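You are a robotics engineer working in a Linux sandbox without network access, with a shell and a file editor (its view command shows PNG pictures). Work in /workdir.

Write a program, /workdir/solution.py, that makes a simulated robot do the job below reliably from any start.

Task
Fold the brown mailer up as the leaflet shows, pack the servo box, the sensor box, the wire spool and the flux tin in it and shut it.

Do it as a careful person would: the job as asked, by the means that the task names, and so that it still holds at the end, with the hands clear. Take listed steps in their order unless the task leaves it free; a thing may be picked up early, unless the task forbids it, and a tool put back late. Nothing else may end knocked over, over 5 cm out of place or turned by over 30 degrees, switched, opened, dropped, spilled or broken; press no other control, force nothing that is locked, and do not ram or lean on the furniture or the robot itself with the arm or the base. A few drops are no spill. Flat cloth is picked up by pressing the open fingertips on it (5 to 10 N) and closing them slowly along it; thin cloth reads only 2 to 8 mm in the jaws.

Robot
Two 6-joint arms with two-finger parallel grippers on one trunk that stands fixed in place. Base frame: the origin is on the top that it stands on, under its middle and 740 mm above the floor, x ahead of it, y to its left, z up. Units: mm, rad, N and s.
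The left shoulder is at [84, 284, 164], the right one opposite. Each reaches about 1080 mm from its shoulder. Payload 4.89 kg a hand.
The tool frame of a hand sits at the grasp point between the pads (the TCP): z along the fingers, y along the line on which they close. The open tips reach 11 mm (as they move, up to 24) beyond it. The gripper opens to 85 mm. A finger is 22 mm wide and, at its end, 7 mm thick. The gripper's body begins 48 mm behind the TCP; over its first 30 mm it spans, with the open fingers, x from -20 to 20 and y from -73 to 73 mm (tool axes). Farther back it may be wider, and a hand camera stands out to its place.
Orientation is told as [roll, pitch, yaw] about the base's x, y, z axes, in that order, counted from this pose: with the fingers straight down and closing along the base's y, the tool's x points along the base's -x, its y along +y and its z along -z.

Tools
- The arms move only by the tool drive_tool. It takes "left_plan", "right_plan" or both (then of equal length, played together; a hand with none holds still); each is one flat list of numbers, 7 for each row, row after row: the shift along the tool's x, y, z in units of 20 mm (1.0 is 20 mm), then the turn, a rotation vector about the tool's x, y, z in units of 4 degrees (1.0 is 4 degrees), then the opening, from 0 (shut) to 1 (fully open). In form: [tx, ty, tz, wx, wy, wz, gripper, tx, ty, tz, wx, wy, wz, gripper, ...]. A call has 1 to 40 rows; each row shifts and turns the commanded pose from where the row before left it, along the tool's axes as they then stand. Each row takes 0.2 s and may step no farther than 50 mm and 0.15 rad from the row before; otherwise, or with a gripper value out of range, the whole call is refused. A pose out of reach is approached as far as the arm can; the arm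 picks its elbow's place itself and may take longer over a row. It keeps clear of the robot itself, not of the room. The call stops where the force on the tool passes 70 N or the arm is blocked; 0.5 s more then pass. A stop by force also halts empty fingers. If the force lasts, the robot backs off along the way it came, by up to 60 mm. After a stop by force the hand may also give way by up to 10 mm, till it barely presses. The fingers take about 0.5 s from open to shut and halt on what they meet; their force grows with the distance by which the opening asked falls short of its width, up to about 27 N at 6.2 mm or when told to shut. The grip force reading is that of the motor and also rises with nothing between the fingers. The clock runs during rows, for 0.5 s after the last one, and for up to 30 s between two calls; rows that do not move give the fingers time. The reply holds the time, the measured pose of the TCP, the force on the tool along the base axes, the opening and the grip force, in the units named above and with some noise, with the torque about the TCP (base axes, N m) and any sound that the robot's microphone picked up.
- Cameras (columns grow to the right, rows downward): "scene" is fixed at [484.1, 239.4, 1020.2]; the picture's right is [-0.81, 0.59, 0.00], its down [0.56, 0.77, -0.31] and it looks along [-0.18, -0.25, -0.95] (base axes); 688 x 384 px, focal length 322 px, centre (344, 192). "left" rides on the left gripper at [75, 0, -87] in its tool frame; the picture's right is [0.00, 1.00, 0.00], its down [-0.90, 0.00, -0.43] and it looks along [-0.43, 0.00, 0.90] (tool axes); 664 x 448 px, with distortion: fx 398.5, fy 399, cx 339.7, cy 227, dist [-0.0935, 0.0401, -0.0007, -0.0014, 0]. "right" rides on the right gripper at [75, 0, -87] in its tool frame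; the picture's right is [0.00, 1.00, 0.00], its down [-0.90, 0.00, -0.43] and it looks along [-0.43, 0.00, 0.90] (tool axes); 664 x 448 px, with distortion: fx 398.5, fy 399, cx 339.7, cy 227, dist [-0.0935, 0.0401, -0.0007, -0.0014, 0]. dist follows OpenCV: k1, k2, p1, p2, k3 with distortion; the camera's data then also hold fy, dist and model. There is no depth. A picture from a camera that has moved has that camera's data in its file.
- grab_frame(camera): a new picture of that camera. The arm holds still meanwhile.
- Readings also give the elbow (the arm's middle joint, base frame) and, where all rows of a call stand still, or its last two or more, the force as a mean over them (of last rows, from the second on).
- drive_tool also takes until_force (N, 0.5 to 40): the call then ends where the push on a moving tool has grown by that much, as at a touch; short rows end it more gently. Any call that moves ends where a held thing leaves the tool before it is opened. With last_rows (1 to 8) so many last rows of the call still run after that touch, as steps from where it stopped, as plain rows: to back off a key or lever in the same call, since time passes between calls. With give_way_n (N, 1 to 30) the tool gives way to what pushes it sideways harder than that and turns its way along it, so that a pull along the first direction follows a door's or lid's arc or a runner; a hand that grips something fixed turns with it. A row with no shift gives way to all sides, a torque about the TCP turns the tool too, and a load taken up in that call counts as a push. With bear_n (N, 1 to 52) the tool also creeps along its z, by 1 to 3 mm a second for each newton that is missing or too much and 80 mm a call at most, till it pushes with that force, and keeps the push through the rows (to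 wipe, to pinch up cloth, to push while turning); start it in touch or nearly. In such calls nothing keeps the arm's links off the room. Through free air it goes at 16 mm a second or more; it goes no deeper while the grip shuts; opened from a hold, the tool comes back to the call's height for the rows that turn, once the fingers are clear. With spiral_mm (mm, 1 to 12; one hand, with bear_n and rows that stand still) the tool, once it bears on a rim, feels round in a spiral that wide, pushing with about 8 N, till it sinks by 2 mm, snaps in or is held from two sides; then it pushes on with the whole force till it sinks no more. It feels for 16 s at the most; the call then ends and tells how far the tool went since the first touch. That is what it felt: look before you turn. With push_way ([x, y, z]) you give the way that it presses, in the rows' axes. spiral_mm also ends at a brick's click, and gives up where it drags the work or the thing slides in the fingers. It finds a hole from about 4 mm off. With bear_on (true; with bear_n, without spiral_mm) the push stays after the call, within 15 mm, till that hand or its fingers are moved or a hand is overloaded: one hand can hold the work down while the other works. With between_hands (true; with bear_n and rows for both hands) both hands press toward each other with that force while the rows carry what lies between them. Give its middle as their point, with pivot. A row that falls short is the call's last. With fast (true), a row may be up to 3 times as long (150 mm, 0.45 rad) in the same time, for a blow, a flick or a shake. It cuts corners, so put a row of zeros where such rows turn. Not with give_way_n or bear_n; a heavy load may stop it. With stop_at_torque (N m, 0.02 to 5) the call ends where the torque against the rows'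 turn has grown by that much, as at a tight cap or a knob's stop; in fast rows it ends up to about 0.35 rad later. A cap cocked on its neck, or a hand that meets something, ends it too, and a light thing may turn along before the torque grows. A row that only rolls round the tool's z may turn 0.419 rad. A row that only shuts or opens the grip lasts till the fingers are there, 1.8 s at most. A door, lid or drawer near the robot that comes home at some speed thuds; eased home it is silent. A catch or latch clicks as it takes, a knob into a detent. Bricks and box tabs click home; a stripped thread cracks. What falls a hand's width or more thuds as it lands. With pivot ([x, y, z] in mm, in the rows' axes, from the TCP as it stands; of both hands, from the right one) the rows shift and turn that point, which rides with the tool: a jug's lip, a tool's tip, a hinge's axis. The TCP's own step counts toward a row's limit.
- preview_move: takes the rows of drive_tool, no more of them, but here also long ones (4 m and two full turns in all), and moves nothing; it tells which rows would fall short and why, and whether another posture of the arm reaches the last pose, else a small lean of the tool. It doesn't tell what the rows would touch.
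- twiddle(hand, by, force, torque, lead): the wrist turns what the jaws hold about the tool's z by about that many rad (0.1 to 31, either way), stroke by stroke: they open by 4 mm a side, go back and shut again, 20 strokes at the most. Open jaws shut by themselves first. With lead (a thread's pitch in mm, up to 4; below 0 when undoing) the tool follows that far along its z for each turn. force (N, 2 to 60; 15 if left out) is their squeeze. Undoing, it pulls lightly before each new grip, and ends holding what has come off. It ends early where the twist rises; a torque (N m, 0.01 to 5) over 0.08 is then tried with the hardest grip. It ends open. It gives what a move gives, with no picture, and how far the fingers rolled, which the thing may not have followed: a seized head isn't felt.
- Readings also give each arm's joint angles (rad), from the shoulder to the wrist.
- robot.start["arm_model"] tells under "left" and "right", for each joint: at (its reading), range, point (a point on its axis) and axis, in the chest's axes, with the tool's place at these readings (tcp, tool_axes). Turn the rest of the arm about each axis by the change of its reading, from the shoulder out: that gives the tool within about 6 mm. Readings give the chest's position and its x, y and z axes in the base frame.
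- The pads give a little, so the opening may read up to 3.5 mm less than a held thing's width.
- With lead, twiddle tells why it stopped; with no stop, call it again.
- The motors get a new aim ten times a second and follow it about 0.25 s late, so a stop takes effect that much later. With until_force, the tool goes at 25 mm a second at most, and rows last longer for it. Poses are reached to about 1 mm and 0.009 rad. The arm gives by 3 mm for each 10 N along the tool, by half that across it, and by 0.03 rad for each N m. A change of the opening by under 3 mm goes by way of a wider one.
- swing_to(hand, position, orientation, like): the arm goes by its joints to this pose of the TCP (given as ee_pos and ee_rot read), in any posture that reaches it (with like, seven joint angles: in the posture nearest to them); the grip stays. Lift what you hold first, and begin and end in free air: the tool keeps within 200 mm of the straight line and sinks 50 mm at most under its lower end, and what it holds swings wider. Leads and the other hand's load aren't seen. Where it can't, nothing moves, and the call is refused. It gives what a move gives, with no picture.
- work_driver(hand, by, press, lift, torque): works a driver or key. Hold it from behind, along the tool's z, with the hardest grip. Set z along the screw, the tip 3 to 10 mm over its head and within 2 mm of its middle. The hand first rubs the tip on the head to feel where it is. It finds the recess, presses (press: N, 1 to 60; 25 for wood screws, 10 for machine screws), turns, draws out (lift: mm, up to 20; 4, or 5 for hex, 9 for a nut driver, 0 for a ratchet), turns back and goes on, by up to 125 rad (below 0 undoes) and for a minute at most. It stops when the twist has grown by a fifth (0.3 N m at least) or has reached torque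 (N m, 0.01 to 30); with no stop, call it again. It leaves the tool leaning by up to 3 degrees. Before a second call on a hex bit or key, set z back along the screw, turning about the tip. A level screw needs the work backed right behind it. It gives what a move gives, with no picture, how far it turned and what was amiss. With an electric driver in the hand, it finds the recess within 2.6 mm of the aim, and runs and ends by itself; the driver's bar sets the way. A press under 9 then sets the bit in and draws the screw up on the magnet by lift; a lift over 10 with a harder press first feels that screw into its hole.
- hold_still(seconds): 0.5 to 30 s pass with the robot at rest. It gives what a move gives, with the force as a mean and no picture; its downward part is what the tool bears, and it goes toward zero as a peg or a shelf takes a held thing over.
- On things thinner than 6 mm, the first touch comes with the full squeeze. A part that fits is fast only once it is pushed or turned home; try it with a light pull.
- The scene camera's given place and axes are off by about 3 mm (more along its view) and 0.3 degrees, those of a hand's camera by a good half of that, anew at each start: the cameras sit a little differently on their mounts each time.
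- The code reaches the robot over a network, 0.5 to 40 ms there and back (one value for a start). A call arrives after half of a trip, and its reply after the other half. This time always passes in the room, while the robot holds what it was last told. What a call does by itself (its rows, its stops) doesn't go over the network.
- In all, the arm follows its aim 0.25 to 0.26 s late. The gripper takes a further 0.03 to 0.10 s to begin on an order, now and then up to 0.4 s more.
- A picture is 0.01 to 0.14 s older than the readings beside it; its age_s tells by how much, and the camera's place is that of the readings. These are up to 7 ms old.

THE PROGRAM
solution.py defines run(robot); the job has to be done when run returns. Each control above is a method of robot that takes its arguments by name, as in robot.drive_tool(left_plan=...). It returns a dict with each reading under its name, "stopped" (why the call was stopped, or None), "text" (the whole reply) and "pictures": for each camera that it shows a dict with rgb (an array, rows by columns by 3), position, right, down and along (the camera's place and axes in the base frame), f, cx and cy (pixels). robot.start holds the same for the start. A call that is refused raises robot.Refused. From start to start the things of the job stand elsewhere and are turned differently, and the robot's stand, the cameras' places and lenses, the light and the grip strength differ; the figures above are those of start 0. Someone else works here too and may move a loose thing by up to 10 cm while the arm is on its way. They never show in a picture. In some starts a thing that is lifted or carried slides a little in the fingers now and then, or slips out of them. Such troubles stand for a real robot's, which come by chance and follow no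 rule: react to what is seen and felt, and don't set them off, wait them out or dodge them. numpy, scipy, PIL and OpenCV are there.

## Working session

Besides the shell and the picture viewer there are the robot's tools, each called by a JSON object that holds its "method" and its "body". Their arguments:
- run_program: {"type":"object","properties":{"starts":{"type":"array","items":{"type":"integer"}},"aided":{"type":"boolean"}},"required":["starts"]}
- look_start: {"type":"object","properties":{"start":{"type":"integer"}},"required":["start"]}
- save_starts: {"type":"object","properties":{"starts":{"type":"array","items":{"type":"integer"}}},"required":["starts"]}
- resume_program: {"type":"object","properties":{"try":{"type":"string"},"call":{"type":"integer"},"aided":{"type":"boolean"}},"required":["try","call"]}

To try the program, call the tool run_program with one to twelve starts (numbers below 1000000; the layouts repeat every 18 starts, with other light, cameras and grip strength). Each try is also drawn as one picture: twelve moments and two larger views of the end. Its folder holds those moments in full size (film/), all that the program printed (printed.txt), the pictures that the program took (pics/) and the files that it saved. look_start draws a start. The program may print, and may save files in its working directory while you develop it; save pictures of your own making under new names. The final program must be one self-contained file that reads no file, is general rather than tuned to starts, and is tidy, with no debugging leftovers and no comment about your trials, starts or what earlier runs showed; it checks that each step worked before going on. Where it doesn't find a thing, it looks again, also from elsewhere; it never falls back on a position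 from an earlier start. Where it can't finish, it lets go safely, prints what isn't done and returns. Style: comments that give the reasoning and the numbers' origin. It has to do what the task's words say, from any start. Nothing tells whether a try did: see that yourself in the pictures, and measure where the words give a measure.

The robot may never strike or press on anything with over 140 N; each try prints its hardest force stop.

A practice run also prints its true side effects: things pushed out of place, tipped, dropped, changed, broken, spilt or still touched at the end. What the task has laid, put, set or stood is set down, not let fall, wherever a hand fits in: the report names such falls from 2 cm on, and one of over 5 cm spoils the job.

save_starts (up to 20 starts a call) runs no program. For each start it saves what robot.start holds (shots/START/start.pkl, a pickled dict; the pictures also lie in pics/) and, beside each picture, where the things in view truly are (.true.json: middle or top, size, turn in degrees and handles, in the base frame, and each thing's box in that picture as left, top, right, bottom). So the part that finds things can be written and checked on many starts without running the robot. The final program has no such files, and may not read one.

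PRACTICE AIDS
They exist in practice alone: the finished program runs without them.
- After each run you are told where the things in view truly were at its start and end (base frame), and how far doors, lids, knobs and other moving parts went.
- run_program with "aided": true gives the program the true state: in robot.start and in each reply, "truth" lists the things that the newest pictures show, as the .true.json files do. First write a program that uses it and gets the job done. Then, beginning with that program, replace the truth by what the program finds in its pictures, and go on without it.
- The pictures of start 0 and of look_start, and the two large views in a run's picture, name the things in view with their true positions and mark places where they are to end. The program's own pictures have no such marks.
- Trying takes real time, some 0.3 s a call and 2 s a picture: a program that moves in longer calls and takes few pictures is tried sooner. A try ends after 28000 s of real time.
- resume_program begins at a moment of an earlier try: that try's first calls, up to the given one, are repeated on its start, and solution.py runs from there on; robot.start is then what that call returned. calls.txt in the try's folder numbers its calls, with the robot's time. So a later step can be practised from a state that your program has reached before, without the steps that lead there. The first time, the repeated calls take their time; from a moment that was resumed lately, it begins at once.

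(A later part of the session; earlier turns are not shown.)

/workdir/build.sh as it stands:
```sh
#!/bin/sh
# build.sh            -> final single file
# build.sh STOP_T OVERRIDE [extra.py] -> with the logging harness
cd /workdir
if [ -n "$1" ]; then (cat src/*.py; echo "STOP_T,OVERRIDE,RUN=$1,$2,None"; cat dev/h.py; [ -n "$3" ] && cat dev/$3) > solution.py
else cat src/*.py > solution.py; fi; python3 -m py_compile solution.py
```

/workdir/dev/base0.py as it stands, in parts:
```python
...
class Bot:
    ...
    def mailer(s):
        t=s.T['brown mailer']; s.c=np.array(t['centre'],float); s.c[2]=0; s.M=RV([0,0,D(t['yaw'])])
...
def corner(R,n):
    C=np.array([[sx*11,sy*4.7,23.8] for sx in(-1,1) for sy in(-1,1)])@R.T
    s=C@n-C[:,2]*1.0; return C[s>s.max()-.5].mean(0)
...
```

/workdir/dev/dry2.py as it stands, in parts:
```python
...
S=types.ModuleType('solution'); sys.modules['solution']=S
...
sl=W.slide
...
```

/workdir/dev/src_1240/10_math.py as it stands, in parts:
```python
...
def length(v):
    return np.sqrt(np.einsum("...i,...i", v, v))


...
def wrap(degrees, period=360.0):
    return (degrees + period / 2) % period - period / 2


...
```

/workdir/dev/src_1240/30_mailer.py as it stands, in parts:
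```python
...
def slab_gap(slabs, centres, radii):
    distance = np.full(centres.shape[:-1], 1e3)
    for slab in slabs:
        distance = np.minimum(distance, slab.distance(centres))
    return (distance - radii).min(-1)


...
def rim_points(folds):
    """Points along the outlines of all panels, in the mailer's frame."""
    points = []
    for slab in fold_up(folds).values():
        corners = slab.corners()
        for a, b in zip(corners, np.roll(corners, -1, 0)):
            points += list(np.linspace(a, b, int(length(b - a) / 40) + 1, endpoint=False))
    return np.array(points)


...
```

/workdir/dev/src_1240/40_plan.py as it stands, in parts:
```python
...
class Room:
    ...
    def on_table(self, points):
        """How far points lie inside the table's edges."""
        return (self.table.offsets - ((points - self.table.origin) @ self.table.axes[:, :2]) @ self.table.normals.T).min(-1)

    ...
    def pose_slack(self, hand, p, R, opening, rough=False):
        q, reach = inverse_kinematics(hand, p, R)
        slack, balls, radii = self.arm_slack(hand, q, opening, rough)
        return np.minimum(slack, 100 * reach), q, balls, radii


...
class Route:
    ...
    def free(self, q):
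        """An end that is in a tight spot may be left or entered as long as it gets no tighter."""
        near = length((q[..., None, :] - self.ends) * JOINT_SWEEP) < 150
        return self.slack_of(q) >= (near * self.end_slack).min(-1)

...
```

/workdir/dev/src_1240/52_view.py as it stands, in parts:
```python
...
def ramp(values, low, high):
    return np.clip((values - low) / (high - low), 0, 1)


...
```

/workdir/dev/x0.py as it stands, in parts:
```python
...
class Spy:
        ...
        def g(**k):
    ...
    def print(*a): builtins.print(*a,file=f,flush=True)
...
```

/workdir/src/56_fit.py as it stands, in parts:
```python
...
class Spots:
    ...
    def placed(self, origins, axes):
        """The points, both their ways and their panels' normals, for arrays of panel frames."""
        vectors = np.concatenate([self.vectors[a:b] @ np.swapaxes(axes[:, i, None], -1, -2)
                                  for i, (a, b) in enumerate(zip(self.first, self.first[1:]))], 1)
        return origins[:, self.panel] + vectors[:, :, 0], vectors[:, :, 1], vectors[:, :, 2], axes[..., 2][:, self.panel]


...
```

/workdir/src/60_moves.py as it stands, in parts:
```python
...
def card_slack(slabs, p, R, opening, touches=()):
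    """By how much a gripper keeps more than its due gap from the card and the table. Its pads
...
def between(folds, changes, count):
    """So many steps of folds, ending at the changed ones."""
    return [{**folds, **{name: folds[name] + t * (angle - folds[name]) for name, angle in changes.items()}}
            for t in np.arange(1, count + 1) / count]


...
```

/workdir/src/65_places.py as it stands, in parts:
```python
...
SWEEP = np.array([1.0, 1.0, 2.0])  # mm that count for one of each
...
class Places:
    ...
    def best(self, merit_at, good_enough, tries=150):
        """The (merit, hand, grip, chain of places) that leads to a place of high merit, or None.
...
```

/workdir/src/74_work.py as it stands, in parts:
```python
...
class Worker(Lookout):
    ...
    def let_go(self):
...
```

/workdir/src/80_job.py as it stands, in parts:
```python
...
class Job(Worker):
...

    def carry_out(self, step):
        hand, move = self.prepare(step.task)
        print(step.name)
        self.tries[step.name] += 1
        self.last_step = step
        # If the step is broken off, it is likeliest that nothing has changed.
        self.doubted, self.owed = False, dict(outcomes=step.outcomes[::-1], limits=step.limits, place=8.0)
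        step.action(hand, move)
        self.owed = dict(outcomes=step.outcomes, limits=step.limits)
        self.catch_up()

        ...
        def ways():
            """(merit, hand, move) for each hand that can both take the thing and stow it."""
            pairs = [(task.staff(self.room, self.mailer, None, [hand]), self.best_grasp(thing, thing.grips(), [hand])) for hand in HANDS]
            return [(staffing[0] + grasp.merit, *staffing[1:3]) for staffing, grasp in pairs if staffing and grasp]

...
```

View /tmp/s.png

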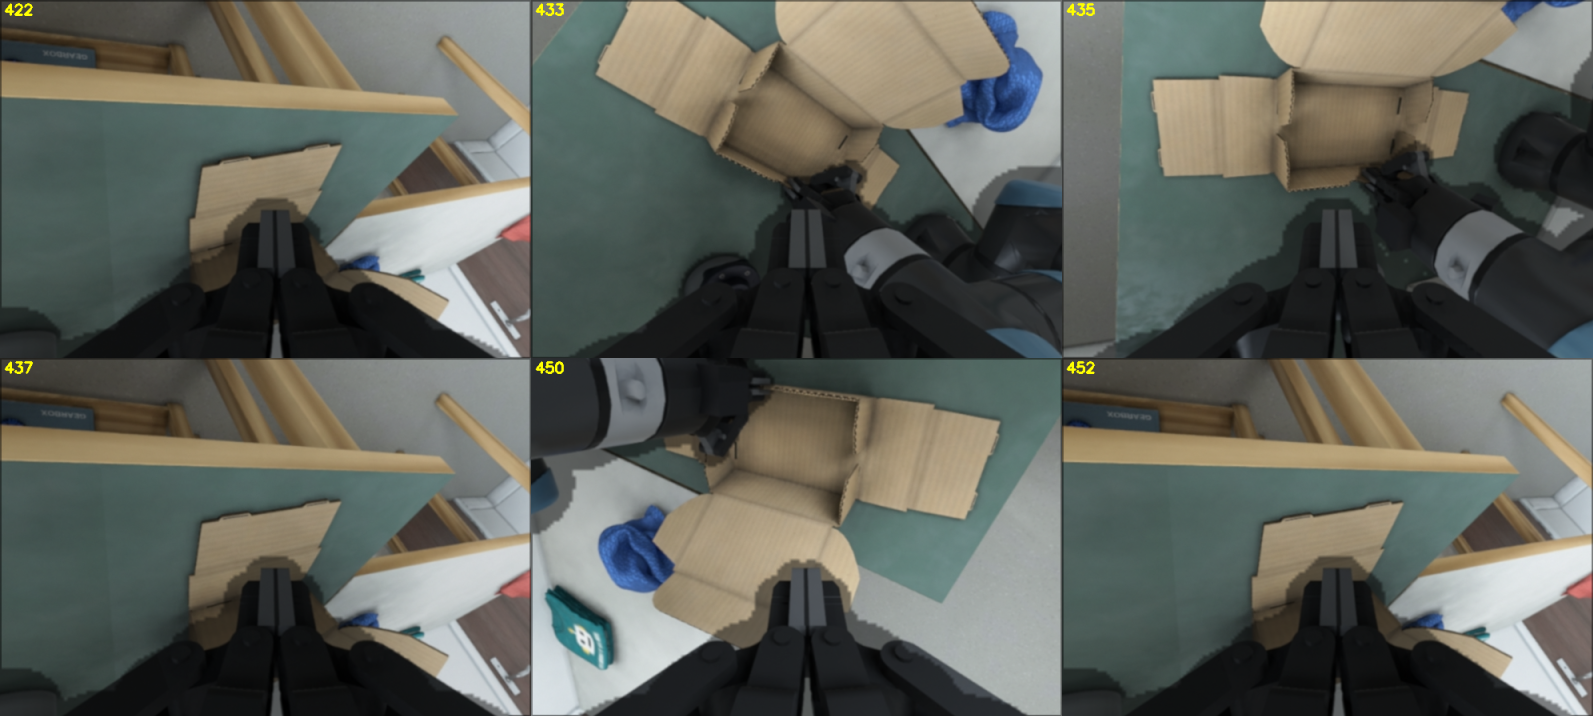

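```bash
cd /workdir; cat > /tmp/e.py <<'E'
from dev.sub import *
sub('src/80_job.py','''    def carry_out(self, step):
''','''    def carry_out(self, step):
        if self.tries[step.name]:  # the card may have slid in the holding fingers
            self.let_go()
''')
E
PYTHONPATH=. python3 /tmp/e.py; cat src/65_places.py; grep "room" runs/052_start68/log.txt | cut -c1-250; grep "fe+" runs/052_start68/rows.txt | head -8 | cut -c1-160
```

```text
# ---------------------------------------------------------------------------- choosing a place
GRID = np.array([28.0, 28.0, 15.0])  # steps in x, y and yaw
SWEEP = np.array([1.0, 1.0, 2.0])  # mm that count for one of each


def roominess(room, place):
    """A merit for keeping the mailer away from the table's edges, and from the mast and the arms' feet, where little can be done with it."""
    feet = np.hypot(place[0] - ARM_BASE[0], abs(place[1]) + ARM_BASE[1])
    return np.minimum([feet - 310, length(place[:2]) - 250, 2 * (room.on_table(place * [1, 1, 0]) - 150)], 0).sum() / 35


class Places:
    """The places on a grid round the present one to which the mailer can be slid over the table."""

    def __init__(self, room, mailer, grips, holding=None):
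        # Fingertips that only press on the card can shift it a little way, and cannot turn it.
        turns, grid = (range(24), GRID) if grips[0].clamps else ([0], GRID / 2)
        cells = np.array(list(itertools.product(range(-19, 20), range(-19, 20), turns)))
        places = mailer.place + cells * grid
        rims = rim_points(mailer.folds)
        # From a tight spot the mailer may be taken anywhere that is no tighter.
        least = min(0, room.card_slack(mailer.origin + rims @ mailer.axes.T))
        free = room.on_table(places * [1, 1, 0]) >= min(75, room.on_table(mailer.origin))
        for some in (rims[::12], rims):
            chunks = np.array_split(places[free], free.sum() * len(some) // 20000 + 1)
            free[free] = np.concatenate([room.card_slack(placed(chunk, some)[0]) for chunk in chunks]) >= least - 0.01
        cells, self.places = cells[free], places[free]
        index = np.full((41, 41, 24), -1)
        index[tuple(cells.T)] = np.arange(len(cells))
        self.start = index[0, 0, 0]
        steps = np.array([step for step in itertools.product((-1, 0, 1), repeat=3) if step > (0, 0, 0)])
        neighbours = index[tuple(((cells[:, None] + steps) % index.shape).T)].T
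        first, step = np.nonzero(neighbours >= 0)
        second, legs = neighbours[first, step], length(steps * grid * SWEEP)[step]
        self.costs, self.ways = np.full(len(cells), np.inf), {}
        for hand, grip in itertools.product(HANDS, grips):
            if holding != (hand, grip) and self._slack(room, hand, grip, mailer.place[None], slice(None), False)[0].min() < 0:
                continue
            slack, q = self._slack(room, hand, grip, self.places, [1], True)
            slack = slack.min(1)
            slack[self.start] = max(slack[self.start], 1)
            good = (np.minimum(slack[first], slack[second]) > 0) & (np.abs(q[first, 0] - q[second, 0]).max(1) < 1)
            weights = legs * (1 - comfort(np.maximum(slack[second], 1)))
            graph = csr_matrix((weights[good], (first[good], second[good])), (len(cells),) * 2)
            costs, before = dijkstra(graph, False, self.start, return_predecessors=True)
            costs += 100 * grip.cost + (0 if holding == (hand, grip) else 250)
            self.ways.update({i: (hand, grip, before) for i in np.flatnonzero(costs < self.costs)})
            self.costs = np.minimum(self.costs, costs)

    @staticmethod
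    def _slack(room, hand, grip, places, keys, rough):
        p, axes = placed(places, grip.p[keys])
        slack, q = room.pose_slack(hand, p, axes[:, None] @ grip.R[keys], grip.opening, rough)[:2]
        if not grip.clamps:  # a press on card that overhangs the table would tip the mailer off
            slack = np.minimum(slack, room.on_table(placed(places, grip.p[3:] + TIP[2] * grip.R[3, :, 2])[0]) - 45)
        return slack, q

    def best(self, merit_at, good_enough, tries=150):
        """The (merit, hand, grip, chain of places) that leads to a place of high merit, or None.
        Places are sampled, near ones first, and later more and more around the best so far."""
        rng, best, untried = np.random.default_rng(0), None, np.isfinite(self.costs)
        for attempt in range(4 * tries):
            if not untried.any() or (best and (best[0] > good_enough or attempt > tries)):
                break
            weights = untried / (self.costs + 100) ** 2
            if best and attempt % 2:
                offsets = self.places - self.places[best[1]]
                offsets[:, 2] = wrap(offsets[:, 2])
                weights = untried / (length(offsets * SWEEP) + 20) ** 6
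            i = rng.choice(len(weights), p=weights / weights.sum())
            untried[i] = False
            merit = merit_at(self.places[i]) - self.costs[i] / 500
            if np.isfinite(merit) and (best is None or merit > best[0]):
                best = merit, i
        if best is None:
            return None
        hand, grip, before = self.ways[best[1]]
        chain = [best[1]]
        while chain[-1] != self.start:
            chain.append(before[chain[-1]])
        return best[0], hand, grip, self.places[chain[::-1]]


[0 t0]     room True table [ 230. -100.] 44 leaflet [363.5  37. ] -56 [(array([361.,  45.]), -56.0)] board [ 375. -545.] 68 [(array([ 376., -535.]), 73.0)] blank [  55. -210.  -65.]
[7 t13]     room True table [ 230. -100.] 44 leaflet [362.8  38.7] -56 [(array([361.,  45.]), -56.0)] board [ 375. -535.] 72 [(array([ 376., -535.]), 73.0)] blank [  55. -210.  -65.]
 #93 r t210 [-30.6 -36.5  48.6] F [ 3.  -0.9 16.6] w0.2 front=144 fe+=-20 fe-=-20 H [-1.7  3.3 32.9] [-0.   0.7] -0   
 #94 r t220 [-30.9 -36.2  46.8] F [ 1.4 -0.9 12.4] w0.2 front=146 fe+=-27 fe-=-27 H [-3.   2.5 33.2] [-0.   0.7] -0   
 #95 r t222 [-29.6 -91.3  69.2] F [ 1.2 -0.6  0.6] w0.2 front=87 fe+=-13 fe-=-13 H [-1.9  3.2 33.2] [-0.   0.7] -0   
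[98 t225]     look err [ 0.1 -1.1  0.3] front=87(-0) fe+=-13(-1) fe-=-13(-1) 
 #248 l t558 [ 249.4 -173.    52.8] F [0.2 0.2 0.1] w2.9 front=88 lid=-22 fe+=12 be-=86 H [-0.1 -0.6  0.6] [ 315.9 -140.5] -105 1  
[254 t564]     glance m0.86 s0.01 moved [-0.5  0.3  0.1] err [-0.8  0.3  0.1] fe+=13(-25) be-=86(+5) BAD
[261 t582]     glance m1.00 s0.00 moved [0.4 0.3 0. ] err [-0.4 -0.5  0.1] fe+=13(-25) be-=86(+5) BAD
[269 t609]     look err [ 0.3 -1.2  0. ] back=70(+0) fe+=13(-25) be+=87(+2) be-=86(+5) BAD
```

```bash
cd /workdir; cat dev/moved.py; for d in 051_start73 051_start69; do python3 dev/moved.py runs/$d; grep "slide \|room" runs/$d/log.txt | cut -c1-200; done; sed -n 1,20p src/54_room.py; grep -n "def leaflet_slab" -A10 src/54_room.py
```

```text
import pickle,sys,numpy as np
for d in sys.argv[1:]:
    last={}
    for k,r in pickle.load(open('/workdir/runs/%s/recs.pkl'%d.split('/')[-1],'rb')):
        if k!='view': continue
        for t in r['truth']:
            n=t['name']
            if n.startswith('brown mailer') or 'centre' not in t: continue
            v=np.r_[t['centre'],t['yaw']]
            if n in last and np.abs(v-last[n][1])[:3].max()>1.5 and n in('mailer leaflet','packing board'): print(d,n,'calls',last[n][0],'-',r['call'],last[n][1],v)
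            last[n]=r['call'],v
runs/051_start73 mailer leaflet calls 111 - 370 [367.  54. 133. -42.] [373.  56. 133. -42.]
[0 t0]     room True table [240. -90.] 45 leaflet [379.1  52.1] -45 [(array([367.,  54.]), -42.0)] board [ 370. -485.] 128 [(array([ 368., -481.]), 127.0)] blank [  35. -215.  -40.]
[7 t12]     room True table [240. -90.] 44 leaflet [374.6  50.6] -45 [(array([367.,  54.]), -42.0)] board [ 370. -480.] 128 [(array([ 368., -481.]), 127.0)] blank [  35. -215.  -40.]
[21 t46]   slide left drag [  30.6 -216.4  -38.2] [-235.4   21.6  -38.2] 24
[86 t169]   slide right clamp [  11.5 -149.2  -35.5] [ -44.5 -121.2  264.5] 5
[125 t231]   slide right clamp [ -44.8 -120.6  -95.3] [ -72.8 -176.6   69.7] 16
[192 t383]   slide left clamp [ -74.4 -177.4   69.3] [ 373.6 -205.4  324.3] 19
[235 t487]   slide left clamp [ 373.9 -204.4  -35.8] [233.9 -92.4 -35.8] 7
[257 t543]   slide left clamp [234.9 -94.5 -35.9] [  94.9 -178.5    9.1] 7
[293 t640]   slide left clamp [  93.9 -180.5    9.1] [ 233.9 -124.5  144.1] 18
[355 t753]   slide left clamp [ 234.8 -130.3  140.3] [ 346.8 -186.3  140.3] 5
[463 t939]   slide left clamp [ 346.6 -188.1  139.6] [ 290.6 -160.1  289.6] 11
[542 t1088]   slide left clamp [ 289.9 -160.3  -70.6] [ 261.9 -244.3  -25.6] 4
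[573 t1154]   slide left clamp [ 264.2 -244.1  -25.5] [ 208.2 -160.1  -10.5] 4
runs/051_start69 mailer leaflet calls 22 - 279 [352.  60. 133. -32.] [354.  69. 133. -34.]
[0 t0]     room True table [ 230. -100.] 45 leaflet [366.5  55.5] -31 [(array([352.,  60.]), -32.0)] board [ 410. -565.] 148 [(array([ 406., -560.]), 148.0)] blank [  45. -210.  -15.]
[7 t10]     room True table [ 230. -100.] 45 leaflet [347.9  64.4] -31 [(array([352.,  60.]), -32.0)] board [ 410. -560.] 148 [(array([ 406., -560.]), 148.0)] blank [  40. -210.  -15.]
[22 t57]   slide left drag [  33.1 -206.9  -15.7] [ -64.9 -192.9  -15.7] 8
[38 t94]   slide left drag [ -29.1 -225.1  -19.5] [ -57.1 -197.1  -19.5] 3
[50 t113]   slide left drag [ -46.7 -208.6  -20.7] [ -74.7 -180.6  -20.7] 3
[126 t259]   slide right clamp [ -56.7 -199.8  -23.1] [-140.7  192.2  156.9] 21
[132 t282]   slide left clamp [ -56.7 -199.9  -23.1] [-112.7  108.1  156.9] 18
[167 t353]   slide left clamp [-112.1  107.3  157.3] [-112.1 -172.7  427.3] 15
[229 t502]   slide left clamp [-112.7 -171.1   67.5] [ 307.3 -143.1  322.5] 17
[260 t592]   slide left clamp [ 308.6 -141.6  -37.4] [ 560.6 -253.6    7.6] 10
[311 t708]   slide left clamp [ 562.  -253.5    7.7] [ 590.  -225.5    7.7] 2
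[340 t768]   slide right clamp [ 587.8 -226.     8.2] [ 307.8 -198.   338.2] 11
[366 t820]   slide left clamp [ 307.7 -199.5  -22.1] [ 223.7 -115.5  -22.1] 4
[420 t917]   slide left clamp [ 229.1 -113.1  -18.8] [ 341.1 -169.1  -18.8] 5

# ---------------------------------------------------------------------------- finding the room
# Sizes as measured in the pictures.
TABLE = np.array([850.0, 1200.0])
BOARD, BOARD_TOP = np.array([190.0, 240.0]), 8.0
LEAFLET_WIDTH, LEAFLET_FOOT, LEAFLET_SLOPE = 420.0, 96.0, np.array([0, 170.0, 265.0])
MAP_REACH = 1250.0


def top_view(views, evidence, cell, height=0.0):
    """The views' mean evidence on a level plane, as a square map round the base frame's origin (rows along x)."""
    steps = np.arange(-MAP_REACH, MAP_REACH + cell / 2, cell)
    points = np.stack([*np.meshgrid(steps, steps, indexing="ij"), np.full((len(steps),) * 2, height)], -1)
    total = sum(view.read(evidence(view) * view.free, points) for view in views)
    return total / np.maximum(sum(view.read(view.free, points) for view in views), 1)


def best_place(evidence, cell, outlines, yaws, border=0.0):
    """The (x, y, yaw) at which some outlines gather most evidence on a map while a border round
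    them gathers least, and the mean evidence that they gather there."""
64:def leaflet_slab(place):
65-    axes = turn(EZ, place[2])
66-    up = axes @ unit(LEAFLET_SLOPE)
67-    return Slab(place * [1, 1, 0] - LEAFLET_FOOT * axes[:, 1], np.column_stack([axes[:, 0], up, np.cross(axes[:, 0], up)]),
68-                rectangle(-LEAFLET_WIDTH / 2, LEAFLET_WIDTH / 2, 0, length(LEAFLET_SLOPE)), 5.0)
69-
70-
71-def leaflet_points(across, up):
72-    """Points of the leaflet's face in its own frame, from shares of its width and its height."""
73-    return np.outer(np.ravel(across) - 0.5, EX) * LEAFLET_WIDTH + np.outer(up, LEAFLET_SLOPE) - LEAFLET_FOOT * EY
74-
```

```bash
cd /workdir; cat dev/dry.sh; cat dev/dry2.py | head -70; grep -n "rim_points" src/*.py | cut -c1-140; python3 -c "import numpy; print(numpy.__version__)"
```

```text
#!/bin/sh
cd /workdir; cat src/*.py > /tmp/dry_src.py
for k in "$@"; do echo $k; done | xargs -P2 -I{} sh -c 'OMP_NUM_THREADS=1 OPENBLAS_NUM_THREADS=1 timeout 500 python3 dev/dry2.py {} > /tmp/dry_{}.txt 2>&1'
for k in "$@"; do echo "== $k: slides $(grep -c slide /tmp/dry_$k.txt) troubles $(grep -c '^(' /tmp/dry_$k.txt) trees $(grep -c trees /tmp/dry_$k.txt) $(grep -h 'Not fin\|Error' /tmp/dry_$k.txt) $(tail -1 /tmp/dry_$k.txt)"; done
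# kinematic dry run of the whole job: perception is stubbed with the expected outcome
import sys,time,os,pickle,json; sys.path[:0]=['/workdir','/workdir/dev']
import numpy as np, types
S=types.ModuleType('solution'); sys.modules['solution']=S
exec(compile(''.join(open('/workdir/src/'+f).read() for f in sorted(os.listdir('/workdir/src'))),'/tmp/dry_src.py','exec'),S.__dict__)
x0=open('/workdir/dev/x0.py').read(); exec(x0[x0.index('def wall('):x0.index('class Spy')],S.__dict__)
import fake
np.set_printoptions(precision=1,suppress=True,linewidth=200)
start,seed=map(int,(sys.argv[1]+'.0').split('.')[:2]); rng=np.random.default_rng(seed*100+start); N=float(seed>0); robot=fake.Fake(S,start); T={t['name']:t for t in robot.start['truth']}; robot.l['text']=''; robot.start['text']=''
def hs(seconds): robot.l=dict(robot.l,time=robot.l['time']+seconds); return robot.l
robot.hold_still=hs; robot.preview_move=lambda **k:dict(text="")
L,W,J=S.Lookout,S.Worker,S.Job; t0=time.process_time(); pics=[0]
class V:
    def without(s,p): return s
def view(b,camera,picture=None):
    v=V(); v.camera=camera; pics[0]+=1
    if camera!='scene':
        p,R=b.arms.aim[camera]; v.eye=p+R@S.CAMERA_PLACE; v.axes=S.CAMERA_AXES@R.T; B=[b.arms.balls(h) for h in S.HANDS]; v.B=np.vstack([B[0][0],B[1][0],S.MAST_BALLS[:,:3]]),np.r_[B[0][1],B[1][1],S.MAST_BALLS[:,3]]
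    return v
L.view=view
def refined(views,state,expected,spread,reaches=0):
    I=np.diag(spread**-2.); r=S.Rims(state)
    for v in views:
        rays=S.unit(r.points-v.eye); I=I+r.promise(v.camera,v.eye,v.axes,(abs(rays@v.axes[:2].T)<(rays@v.axes[2])[:,None]*S.CAMERA_FIELD).all(1)&~S.hidden(v.eye,rays,*v.B))
    return S.Fit(state,I,S.sigmas(I),1.)
S.refined=refined
def judge(b,views,guesses,limits,spread):
    g=guesses[0].copy(); g[:3]+=N*rng.normal(size=3)*[1.2,1.2,.6]
    for n in list(limits)[:1]: g[S.SLOT[n]]+=N*rng.normal()*(1 if len(limits)==2 and 'lid' in limits and 'back' in limits else 2)
    if N and 'back' not in limits and 65<g[S.SLOT['back']]<82: g[S.SLOT['back']]=rng.uniform(70.5,80)
    if N and not b.holding and len(views)==1 and limits and rng.random()<.05:
        for _ in range(20):
            h=g.copy(); h[:3]+=np.r_[S.heading(rng.uniform(0,360))[:2]*rng.uniform(30,100),rng.uniform(-10,10)]; m=S.mailer_of(h)
            if b.room.card_slack(m.origin+S.rim_points(m.folds)@m.axes.T)>-5 and b.room.on_table(m.origin)>80 and min(S.slab_gap(list(m.slabs().values()),*b.arms.balls(k)) for k in S.HANDS)>10: print('   MOVED',h[:3]-g[:3]); g=h; break
    f=refined(views,g,0,spread)
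    if VERB: print('     view',len(views),views[-1].camera,f.sigma[:3],[round(f.sigma[S.SLOT[n]],1) for n in limits])
    return f
L.judge=judge; L.of_mailer=lambda b,v:v; S.fitted=lambda views,G,l,sp:refined(views,G[0]+np.r_[N*rng.normal(size=3)*[.8,.8,.4],np.zeros(len(G[0])-3)],0,sp); S.borne_out=lambda *a:True; VERB=len(sys.argv)>2
def find_room(b,views,margin):
    k=start%18; r=S.true_room(k)
    for sl in r.things+[r.table]: sl.__init__(sl.origin+N*rng.normal(size=3)*[4,4,0],sl.axes,sl.outline,sl.half)
    pass; b.leaflet=r.things[0]; bd=S.LAY[k][2]; b.board=S.Slab([*bd[:2],4],S.turn(S.EZ,bd[2]),S.centred(S.BOARD),4)
    tb=S.Slab(r.table.at(425,600),r.table.axes,S.centred(S.TABLE),0.); b.room=S.Room(tb,S.walls_by(tb,np.array(S.LAY[k][1]),np.array(bd)),[r.things[0].grown(margin),r.things[1].grown(margin/4)]); b.mailer=S.Mailer(*S.LAY[k][0]); return True
L.find_room=find_room
def note(b,view,things=None,enough=0):
    for i,t in enumerate(b.things):
        if t.place is None:
            t.place=np.r_[T[t.name]['centre'][:2],T[t.name]['yaw']] if t.name in T else np.r_[b.board.at(*[(50,60),(-50,60),(50,-60),(-50,-60)][i])[:2],0]
    return things or b.things
L.note_things=note; S.Thing.slide_in=lambda *a:0
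W.press=lambda *a,**k:None
S.Arms.force=lambda s,h:np.zeros(3)
want=[3.]; wd=S.Arms.width
S.Arms.width=lambda s,h:wd(s,h) or want[0]
bo=W.bring_out
def bring_out(b,t): was=t.place; bo(b,t); want[0]=3.; print("   brought out",was,t.place,b.grasp)
W.bring_out=bring_out
pk=J.pack
def pack(b,t):
    if N and rng.random()<.3:
        was=t.place.copy(),t.foot
        for _ in range(30):
            t.place=was[0]+np.r_[S.heading(rng.uniform(0,360))[:2]*rng.uniform(30,100),rng.uniform(-30,30)]; ar=t.place*[1,1,0]+S.ring(36,0,8); ft={b.support(p) for p in ar}
            if ft in({0.},{S.BOARD_TOP}) and S.slab_gap([o.slab() for o in b.things if o is not t]+list(b.mailer.slabs().values())+[b.leaflet],ar+10*S.EZ,0)>5 and np.hypot(t.place[0]-60,abs(t.place[1])-420)>120: t.foot=ft.pop(); print('   MOVED',t.name,t.place,t.foot); break
        else: t.place,t.foot=was
    pk(b,t); want[0]=3.; print('   t=%.0f cpu=%.0f'%(b.arms.reply['time'],time.process_time()-t0))
J.pack=pack
pu=W.pick_up
def pick_up(b,t,g,h):
    want[0]=g[0][2]
src/30_mailer.py:124:def rim_points(folds):
src/60_moves.py:537:        self.rims = np.array([rim_points(folds) for folds in self.stages])
src/65_places.py:20:        rims = rim_points(mailer.folds)
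src/72_look.py:120:                                   (self.mailer.origin + rim_points(FLAT) @ self.mailer.axes.T, EZ)):
src/74_work.py:115:        R, rims = axes @ grip.R[3], placed(chain, rim_points(self.mailer.folds))[0]
2.3.5
```

```bash
cd /workdir; sed -n 70,100p dev/dry2.py; cat > /tmp/e.py <<'E'
from dev.sub import *
sub('src/30_mailer.py','def rim_points(folds):','def rim_points(folds, spacing=40):')
sub('src/30_mailer.py','int(length(b - a) / 40) + 1','int(length(b - a) / spacing) + 1')
E
PYTHONPATH=. python3 /tmp/e.py
```

```text
    want[0]=g[0][2]
    try: pu(b,t,g,h)
    except S.Trouble: want[0]=3.; raise
so=W.stow
def stow(b,*a):
    try: so(b,*a)
    finally: want[0]=3.
W.stow=stow
W.pick_up=pick_up
def pick(b,h,m): b.arms.drive(h,m.poses(b.mailer)[1:],step=10)
W.pick=pick
la=J.latch
def latch(b,h,m,s): la(b,h,m,s); b.clicked[s]=True
J.latch=latch
sl=W.slide
def slide(b,h,g,c): print('   slide',h,'clamp' if g.clamps else 'drag',c[0],c[-1],len(c)); sl(b,h,g,c)
W.slide=slide
pr=W.prepare
def tl(b,h,m): b.arms.drive(h,m.poses(b.mailer)[1:2]); return True
W.try_lid=tl; L.might_be=lambda b,a:np.zeros(len(a),bool)
bt=S.Route.by_trees
def by_trees(r,tr):
    t=time.process_time(); p=bt(r,tr); print('      trees',r.hand,r.ends*57.3 if not p else '',r.end_slack,p and len(p),'%.1fs'%(time.process_time()-t)); return p
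S.Route.by_trees=by_trees
def prepare(b,task):
    st=task.staff(b.room,b.mailer,b.holding); print('   t=%.0f cpu=%.0f'%(b.arms.reply['time'],time.process_time()-t0),st and '%.1f/%.1f %s'%(st[0],task.ideal,st[1]),end=' '); return pr(b,task)
W.prepare=prepare
S.run(robot); print('END t=%.0f cpu=%.0f pics=%d'%(robot.l['time'],time.process_time()-t0,pics[0]))
```

```bash
cd /workdir; cat > /tmp/e.py <<'E'
from dev.sub import *
sub('dev/dry2.py',"""def slide(b,h,g,c): print('   slide',h,'clamp' if g.clamps else 'drag',c[0],c[-1],len(c)); sl(b,h,g,c)""",
"""def slide(b,h,g,c):
    u=c.copy(); u[:,2]=np.unwrap(u[:,2],period=360); P=S.placed(np.linspace(u[:-1],u[1:],9).reshape(-1,3),S.rim_points(b.mailer.folds,8))[0]
    print('   slide',h,'clamp' if g.clamps else 'drag',c[0],c[-1],len(c),'GAP %.0f/%.0f'%(b.room.card_slack(P).min()+12,S.slab_gap([b.leaflet],P,0).min())); sl(b,h,g,c)""")
E
PYTHONPATH=. python3 /tmp/e.py; dev/dry.sh 1.1 15.1 14.1 8.1 10.1 16.1 11.1 3.1; for k in 1.1 15.1 14.1 8.1 10.1 16.1 11.1 3.1; do grep -o "GAP.*" /tmp/dry_$k.txt | cut -c5- | tr '\n' ' '; echo; done
```

```text
== 1.1: slides 9 troubles 0 trees 1  END t=1047 cpu=30 pics=88
== 15.1: slides 8 troubles 0 trees 3  END t=988 cpu=24 pics=85
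== 14.1: slides 12 troubles 0 trees 4  END t=1080 cpu=33 pics=90
== 8.1: slides 9 troubles 0 trees 3  END t=1066 cpu=35 pics=94
== 10.1: slides 7 troubles 0 trees 7  END t=999 cpu=25 pics=83
== 16.1: slides 10 troubles 2 trees 3  END t=1114 cpu=40 pics=103
== 11.1: slides 10 troubles 1 trees 0  END t=1019 cpu=41 pics=95
== 3.1: slides 5 troubles 0 trees 1  END t=913 cpu=17 pics=83
13/13 10/10 18/28 1/137 30/189 9/143 82/214 6/66 13/13 
10/10 17/20 -5/95 6/12 40/40 14/14 14/14 47/47 
6/6 12/12 13/13 14/14 17/17 16/16 -5/32 63/194 44/259 6/37 38/38 13/13 
59/81 60/109 37/106 66/107 87/107 6/113 0/17 9/9 32/32 
-1/29 15/166 11/14 -0/17 65/147 -4/59 13/13 
5/5 9/15 18/18 58/58 91/110 19/19 18/18 12/54 14/14 22/22 
1/1 30/30 28/28 29/29 19/106 19/37 42/42 22/22 50/50 28/28 
3/87 15/140 30/183 103/189 90/188 
```

```bash
cd /workdir; cat > /tmp/e.py <<'E'
from dev.sub import *
f='src/65_places.py'
sub(f,'''SWEEP = np.array([1.0, 1.0, 2.0])  # mm that count for one of each
''','''SWEEP = np.array([1.0, 1.0, 2.0])  # mm that count for one of each
WIDE_BERTH = 16.0  # mm more than the due gap that a sliding mailer keeps where it can
''')
sub(f,'''        rims = rim_points(mailer.folds)
''','''        self.room, self.outline, rims = room, rim_points(mailer.folds, 12), rim_points(mailer.folds)
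''')
sub(f,'''            free[free] = np.concatenate([room.card_slack(placed(chunk, some)[0]) for chunk in chunks]) >= least - 0.01
        cells, self.places = cells[free], places[free]
''','''            berth = np.concatenate([room.card_slack(placed(chunk, some)[0]) for chunk in chunks])
            free[free] = berth >= least
        cells, self.places, narrow = cells[free], places[free], ramp(berth[berth >= least], WIDE_BERTH, 0)
''')
sub(f,"least = min(0, room.card_slack(mailer.origin + rims @ mailer.axes.T))","least = min(0, room.card_slack(mailer.origin + rims @ mailer.axes.T)) - 0.01")
sub(f,"length(steps * grid * SWEEP)[step]\n","length(steps * grid * SWEEP)[step]\n        legs = legs * (1 + narrow[first] + narrow[second])\n")
sub(f,"""            costs, before = dijkstra(graph, False, self.start, return_predecessors=True)
            costs += 100""","""            costs = dijkstra(graph, False, self.start) + 100""")
sub(f,"{i: (hand, grip, before) for","{i: (hand, grip, graph) for")
sub(f,"self._slack(room, hand, grip, mailer.place","self._slack(hand, grip, mailer.place")
sub(f,"self._slack(room, hand, grip, self.places","self._slack(hand, grip, self.places")
sub(f,"""    @staticmethod
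    def _slack(room, hand,""","""    def _slack(self, hand,""")
sub(f,"slack, q = room.pose_slack(","slack, q = self.room.pose_slack(")
sub(f,"np.minimum(slack, room.on_table(placed","np.minimum(slack, self.room.on_table(placed")
between(f,"        hand, grip, before = self.ways[best[1]]",None,'''        hand, grip, graph = self.ways[best[1]]
        return best[0], hand, grip, self._chain(graph, best[1])

    def _chain(self, graph, goal):
        """Between two places a rim may cut a corner. Such legs are made dear, till the cheapest chain has no new ones."""
        checked = set()
        for _ in range(60):
            before, chain = dijkstra(graph, False, self.start, return_predecessors=True)[1], [goal]
            while chain[0] != self.start:
                chain.insert(0, before[chain[0]])
            legs = {leg if graph[leg] else leg[::-1] for leg in zip(chain, chain[1:])} - checked
            for a, b in legs:
                way = self.places[b] - self.places[a]
                passed = placed(self.places[a] + np.linspace(0, [*way[:2], wrap(way[2])], 7), self.outline)[0]
                graph[a, b] += max(WIDE_BERTH - self.room.card_slack(passed).min(), 0) ** 2
            if not legs:
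                break
            checked |= legs
        return self.places[chain]
''')
E
PYTHONPATH=. python3 /tmp/e.py; dev/dry.sh 1.1 15.1 14.1 8.1 10.1 16.1 11.1 3.1; for k in 1.1 15.1 14.1 8.1 10.1 16.1 11.1 3.1; do grep -o "GAP.*" /tmp/dry_$k.txt | cut -c5- | tr '\n' ' '; echo; done
```

```text
== 1.1: slides 10 troubles 0 trees 2  END t=1060 cpu=31 pics=90
== 15.1: slides 9 troubles 0 trees 4  END t=1052 cpu=28 pics=89
== 14.1: slides 12 troubles 0 trees 8  END t=1136 cpu=42 pics=91
== 8.1: slides 14 troubles 0 trees 5  END t=1163 cpu=51 pics=101
== 10.1: slides 11 troubles 0 trees 7  END t=1113 cpu=32 pics=87
== 16.1: slides 10 troubles 0 trees 0  END t=1041 cpu=44 pics=96
== 11.1: slides 10 troubles 1 trees 0  END t=1018 cpu=40 pics=94
== 3.1: slides 7 troubles 0 trees 0  END t=928 cpu=19 pics=86
16/16 16/16 19/19 11/147 10/27 18/21 17/23 18/18 33/46 22/22 
12/12 18/95 12/95 13/42 49/49 25/27 23/23 30/30 41/41 
6/6 28/28 37/37 17/23 23/23 15/15 12/12 23/29 17/30 17/43 26/26 15/21 
59/81 60/109 37/106 66/107 87/107 22/105 19/134 23/50 25/25 25/25 14/14 13/13 39/39 22/37 
17/26 15/166 12/172 25/150 22/139 22/139 24/145 16/19 15/15 21/22 20/30 
5/5 28/28 38/38 39/71 14/14 13/13 19/19 25/31 33/77 53/53 
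1/1 30/30 28/28 36/64 20/106 26/37 42/42 17/17 17/19 18/18 
3/87 27/151 30/144 19/218 21/204 21/225 54/216 
```

```bash
cd /workdir; ./build.sh 4000 0
```

```text
(no output)
```

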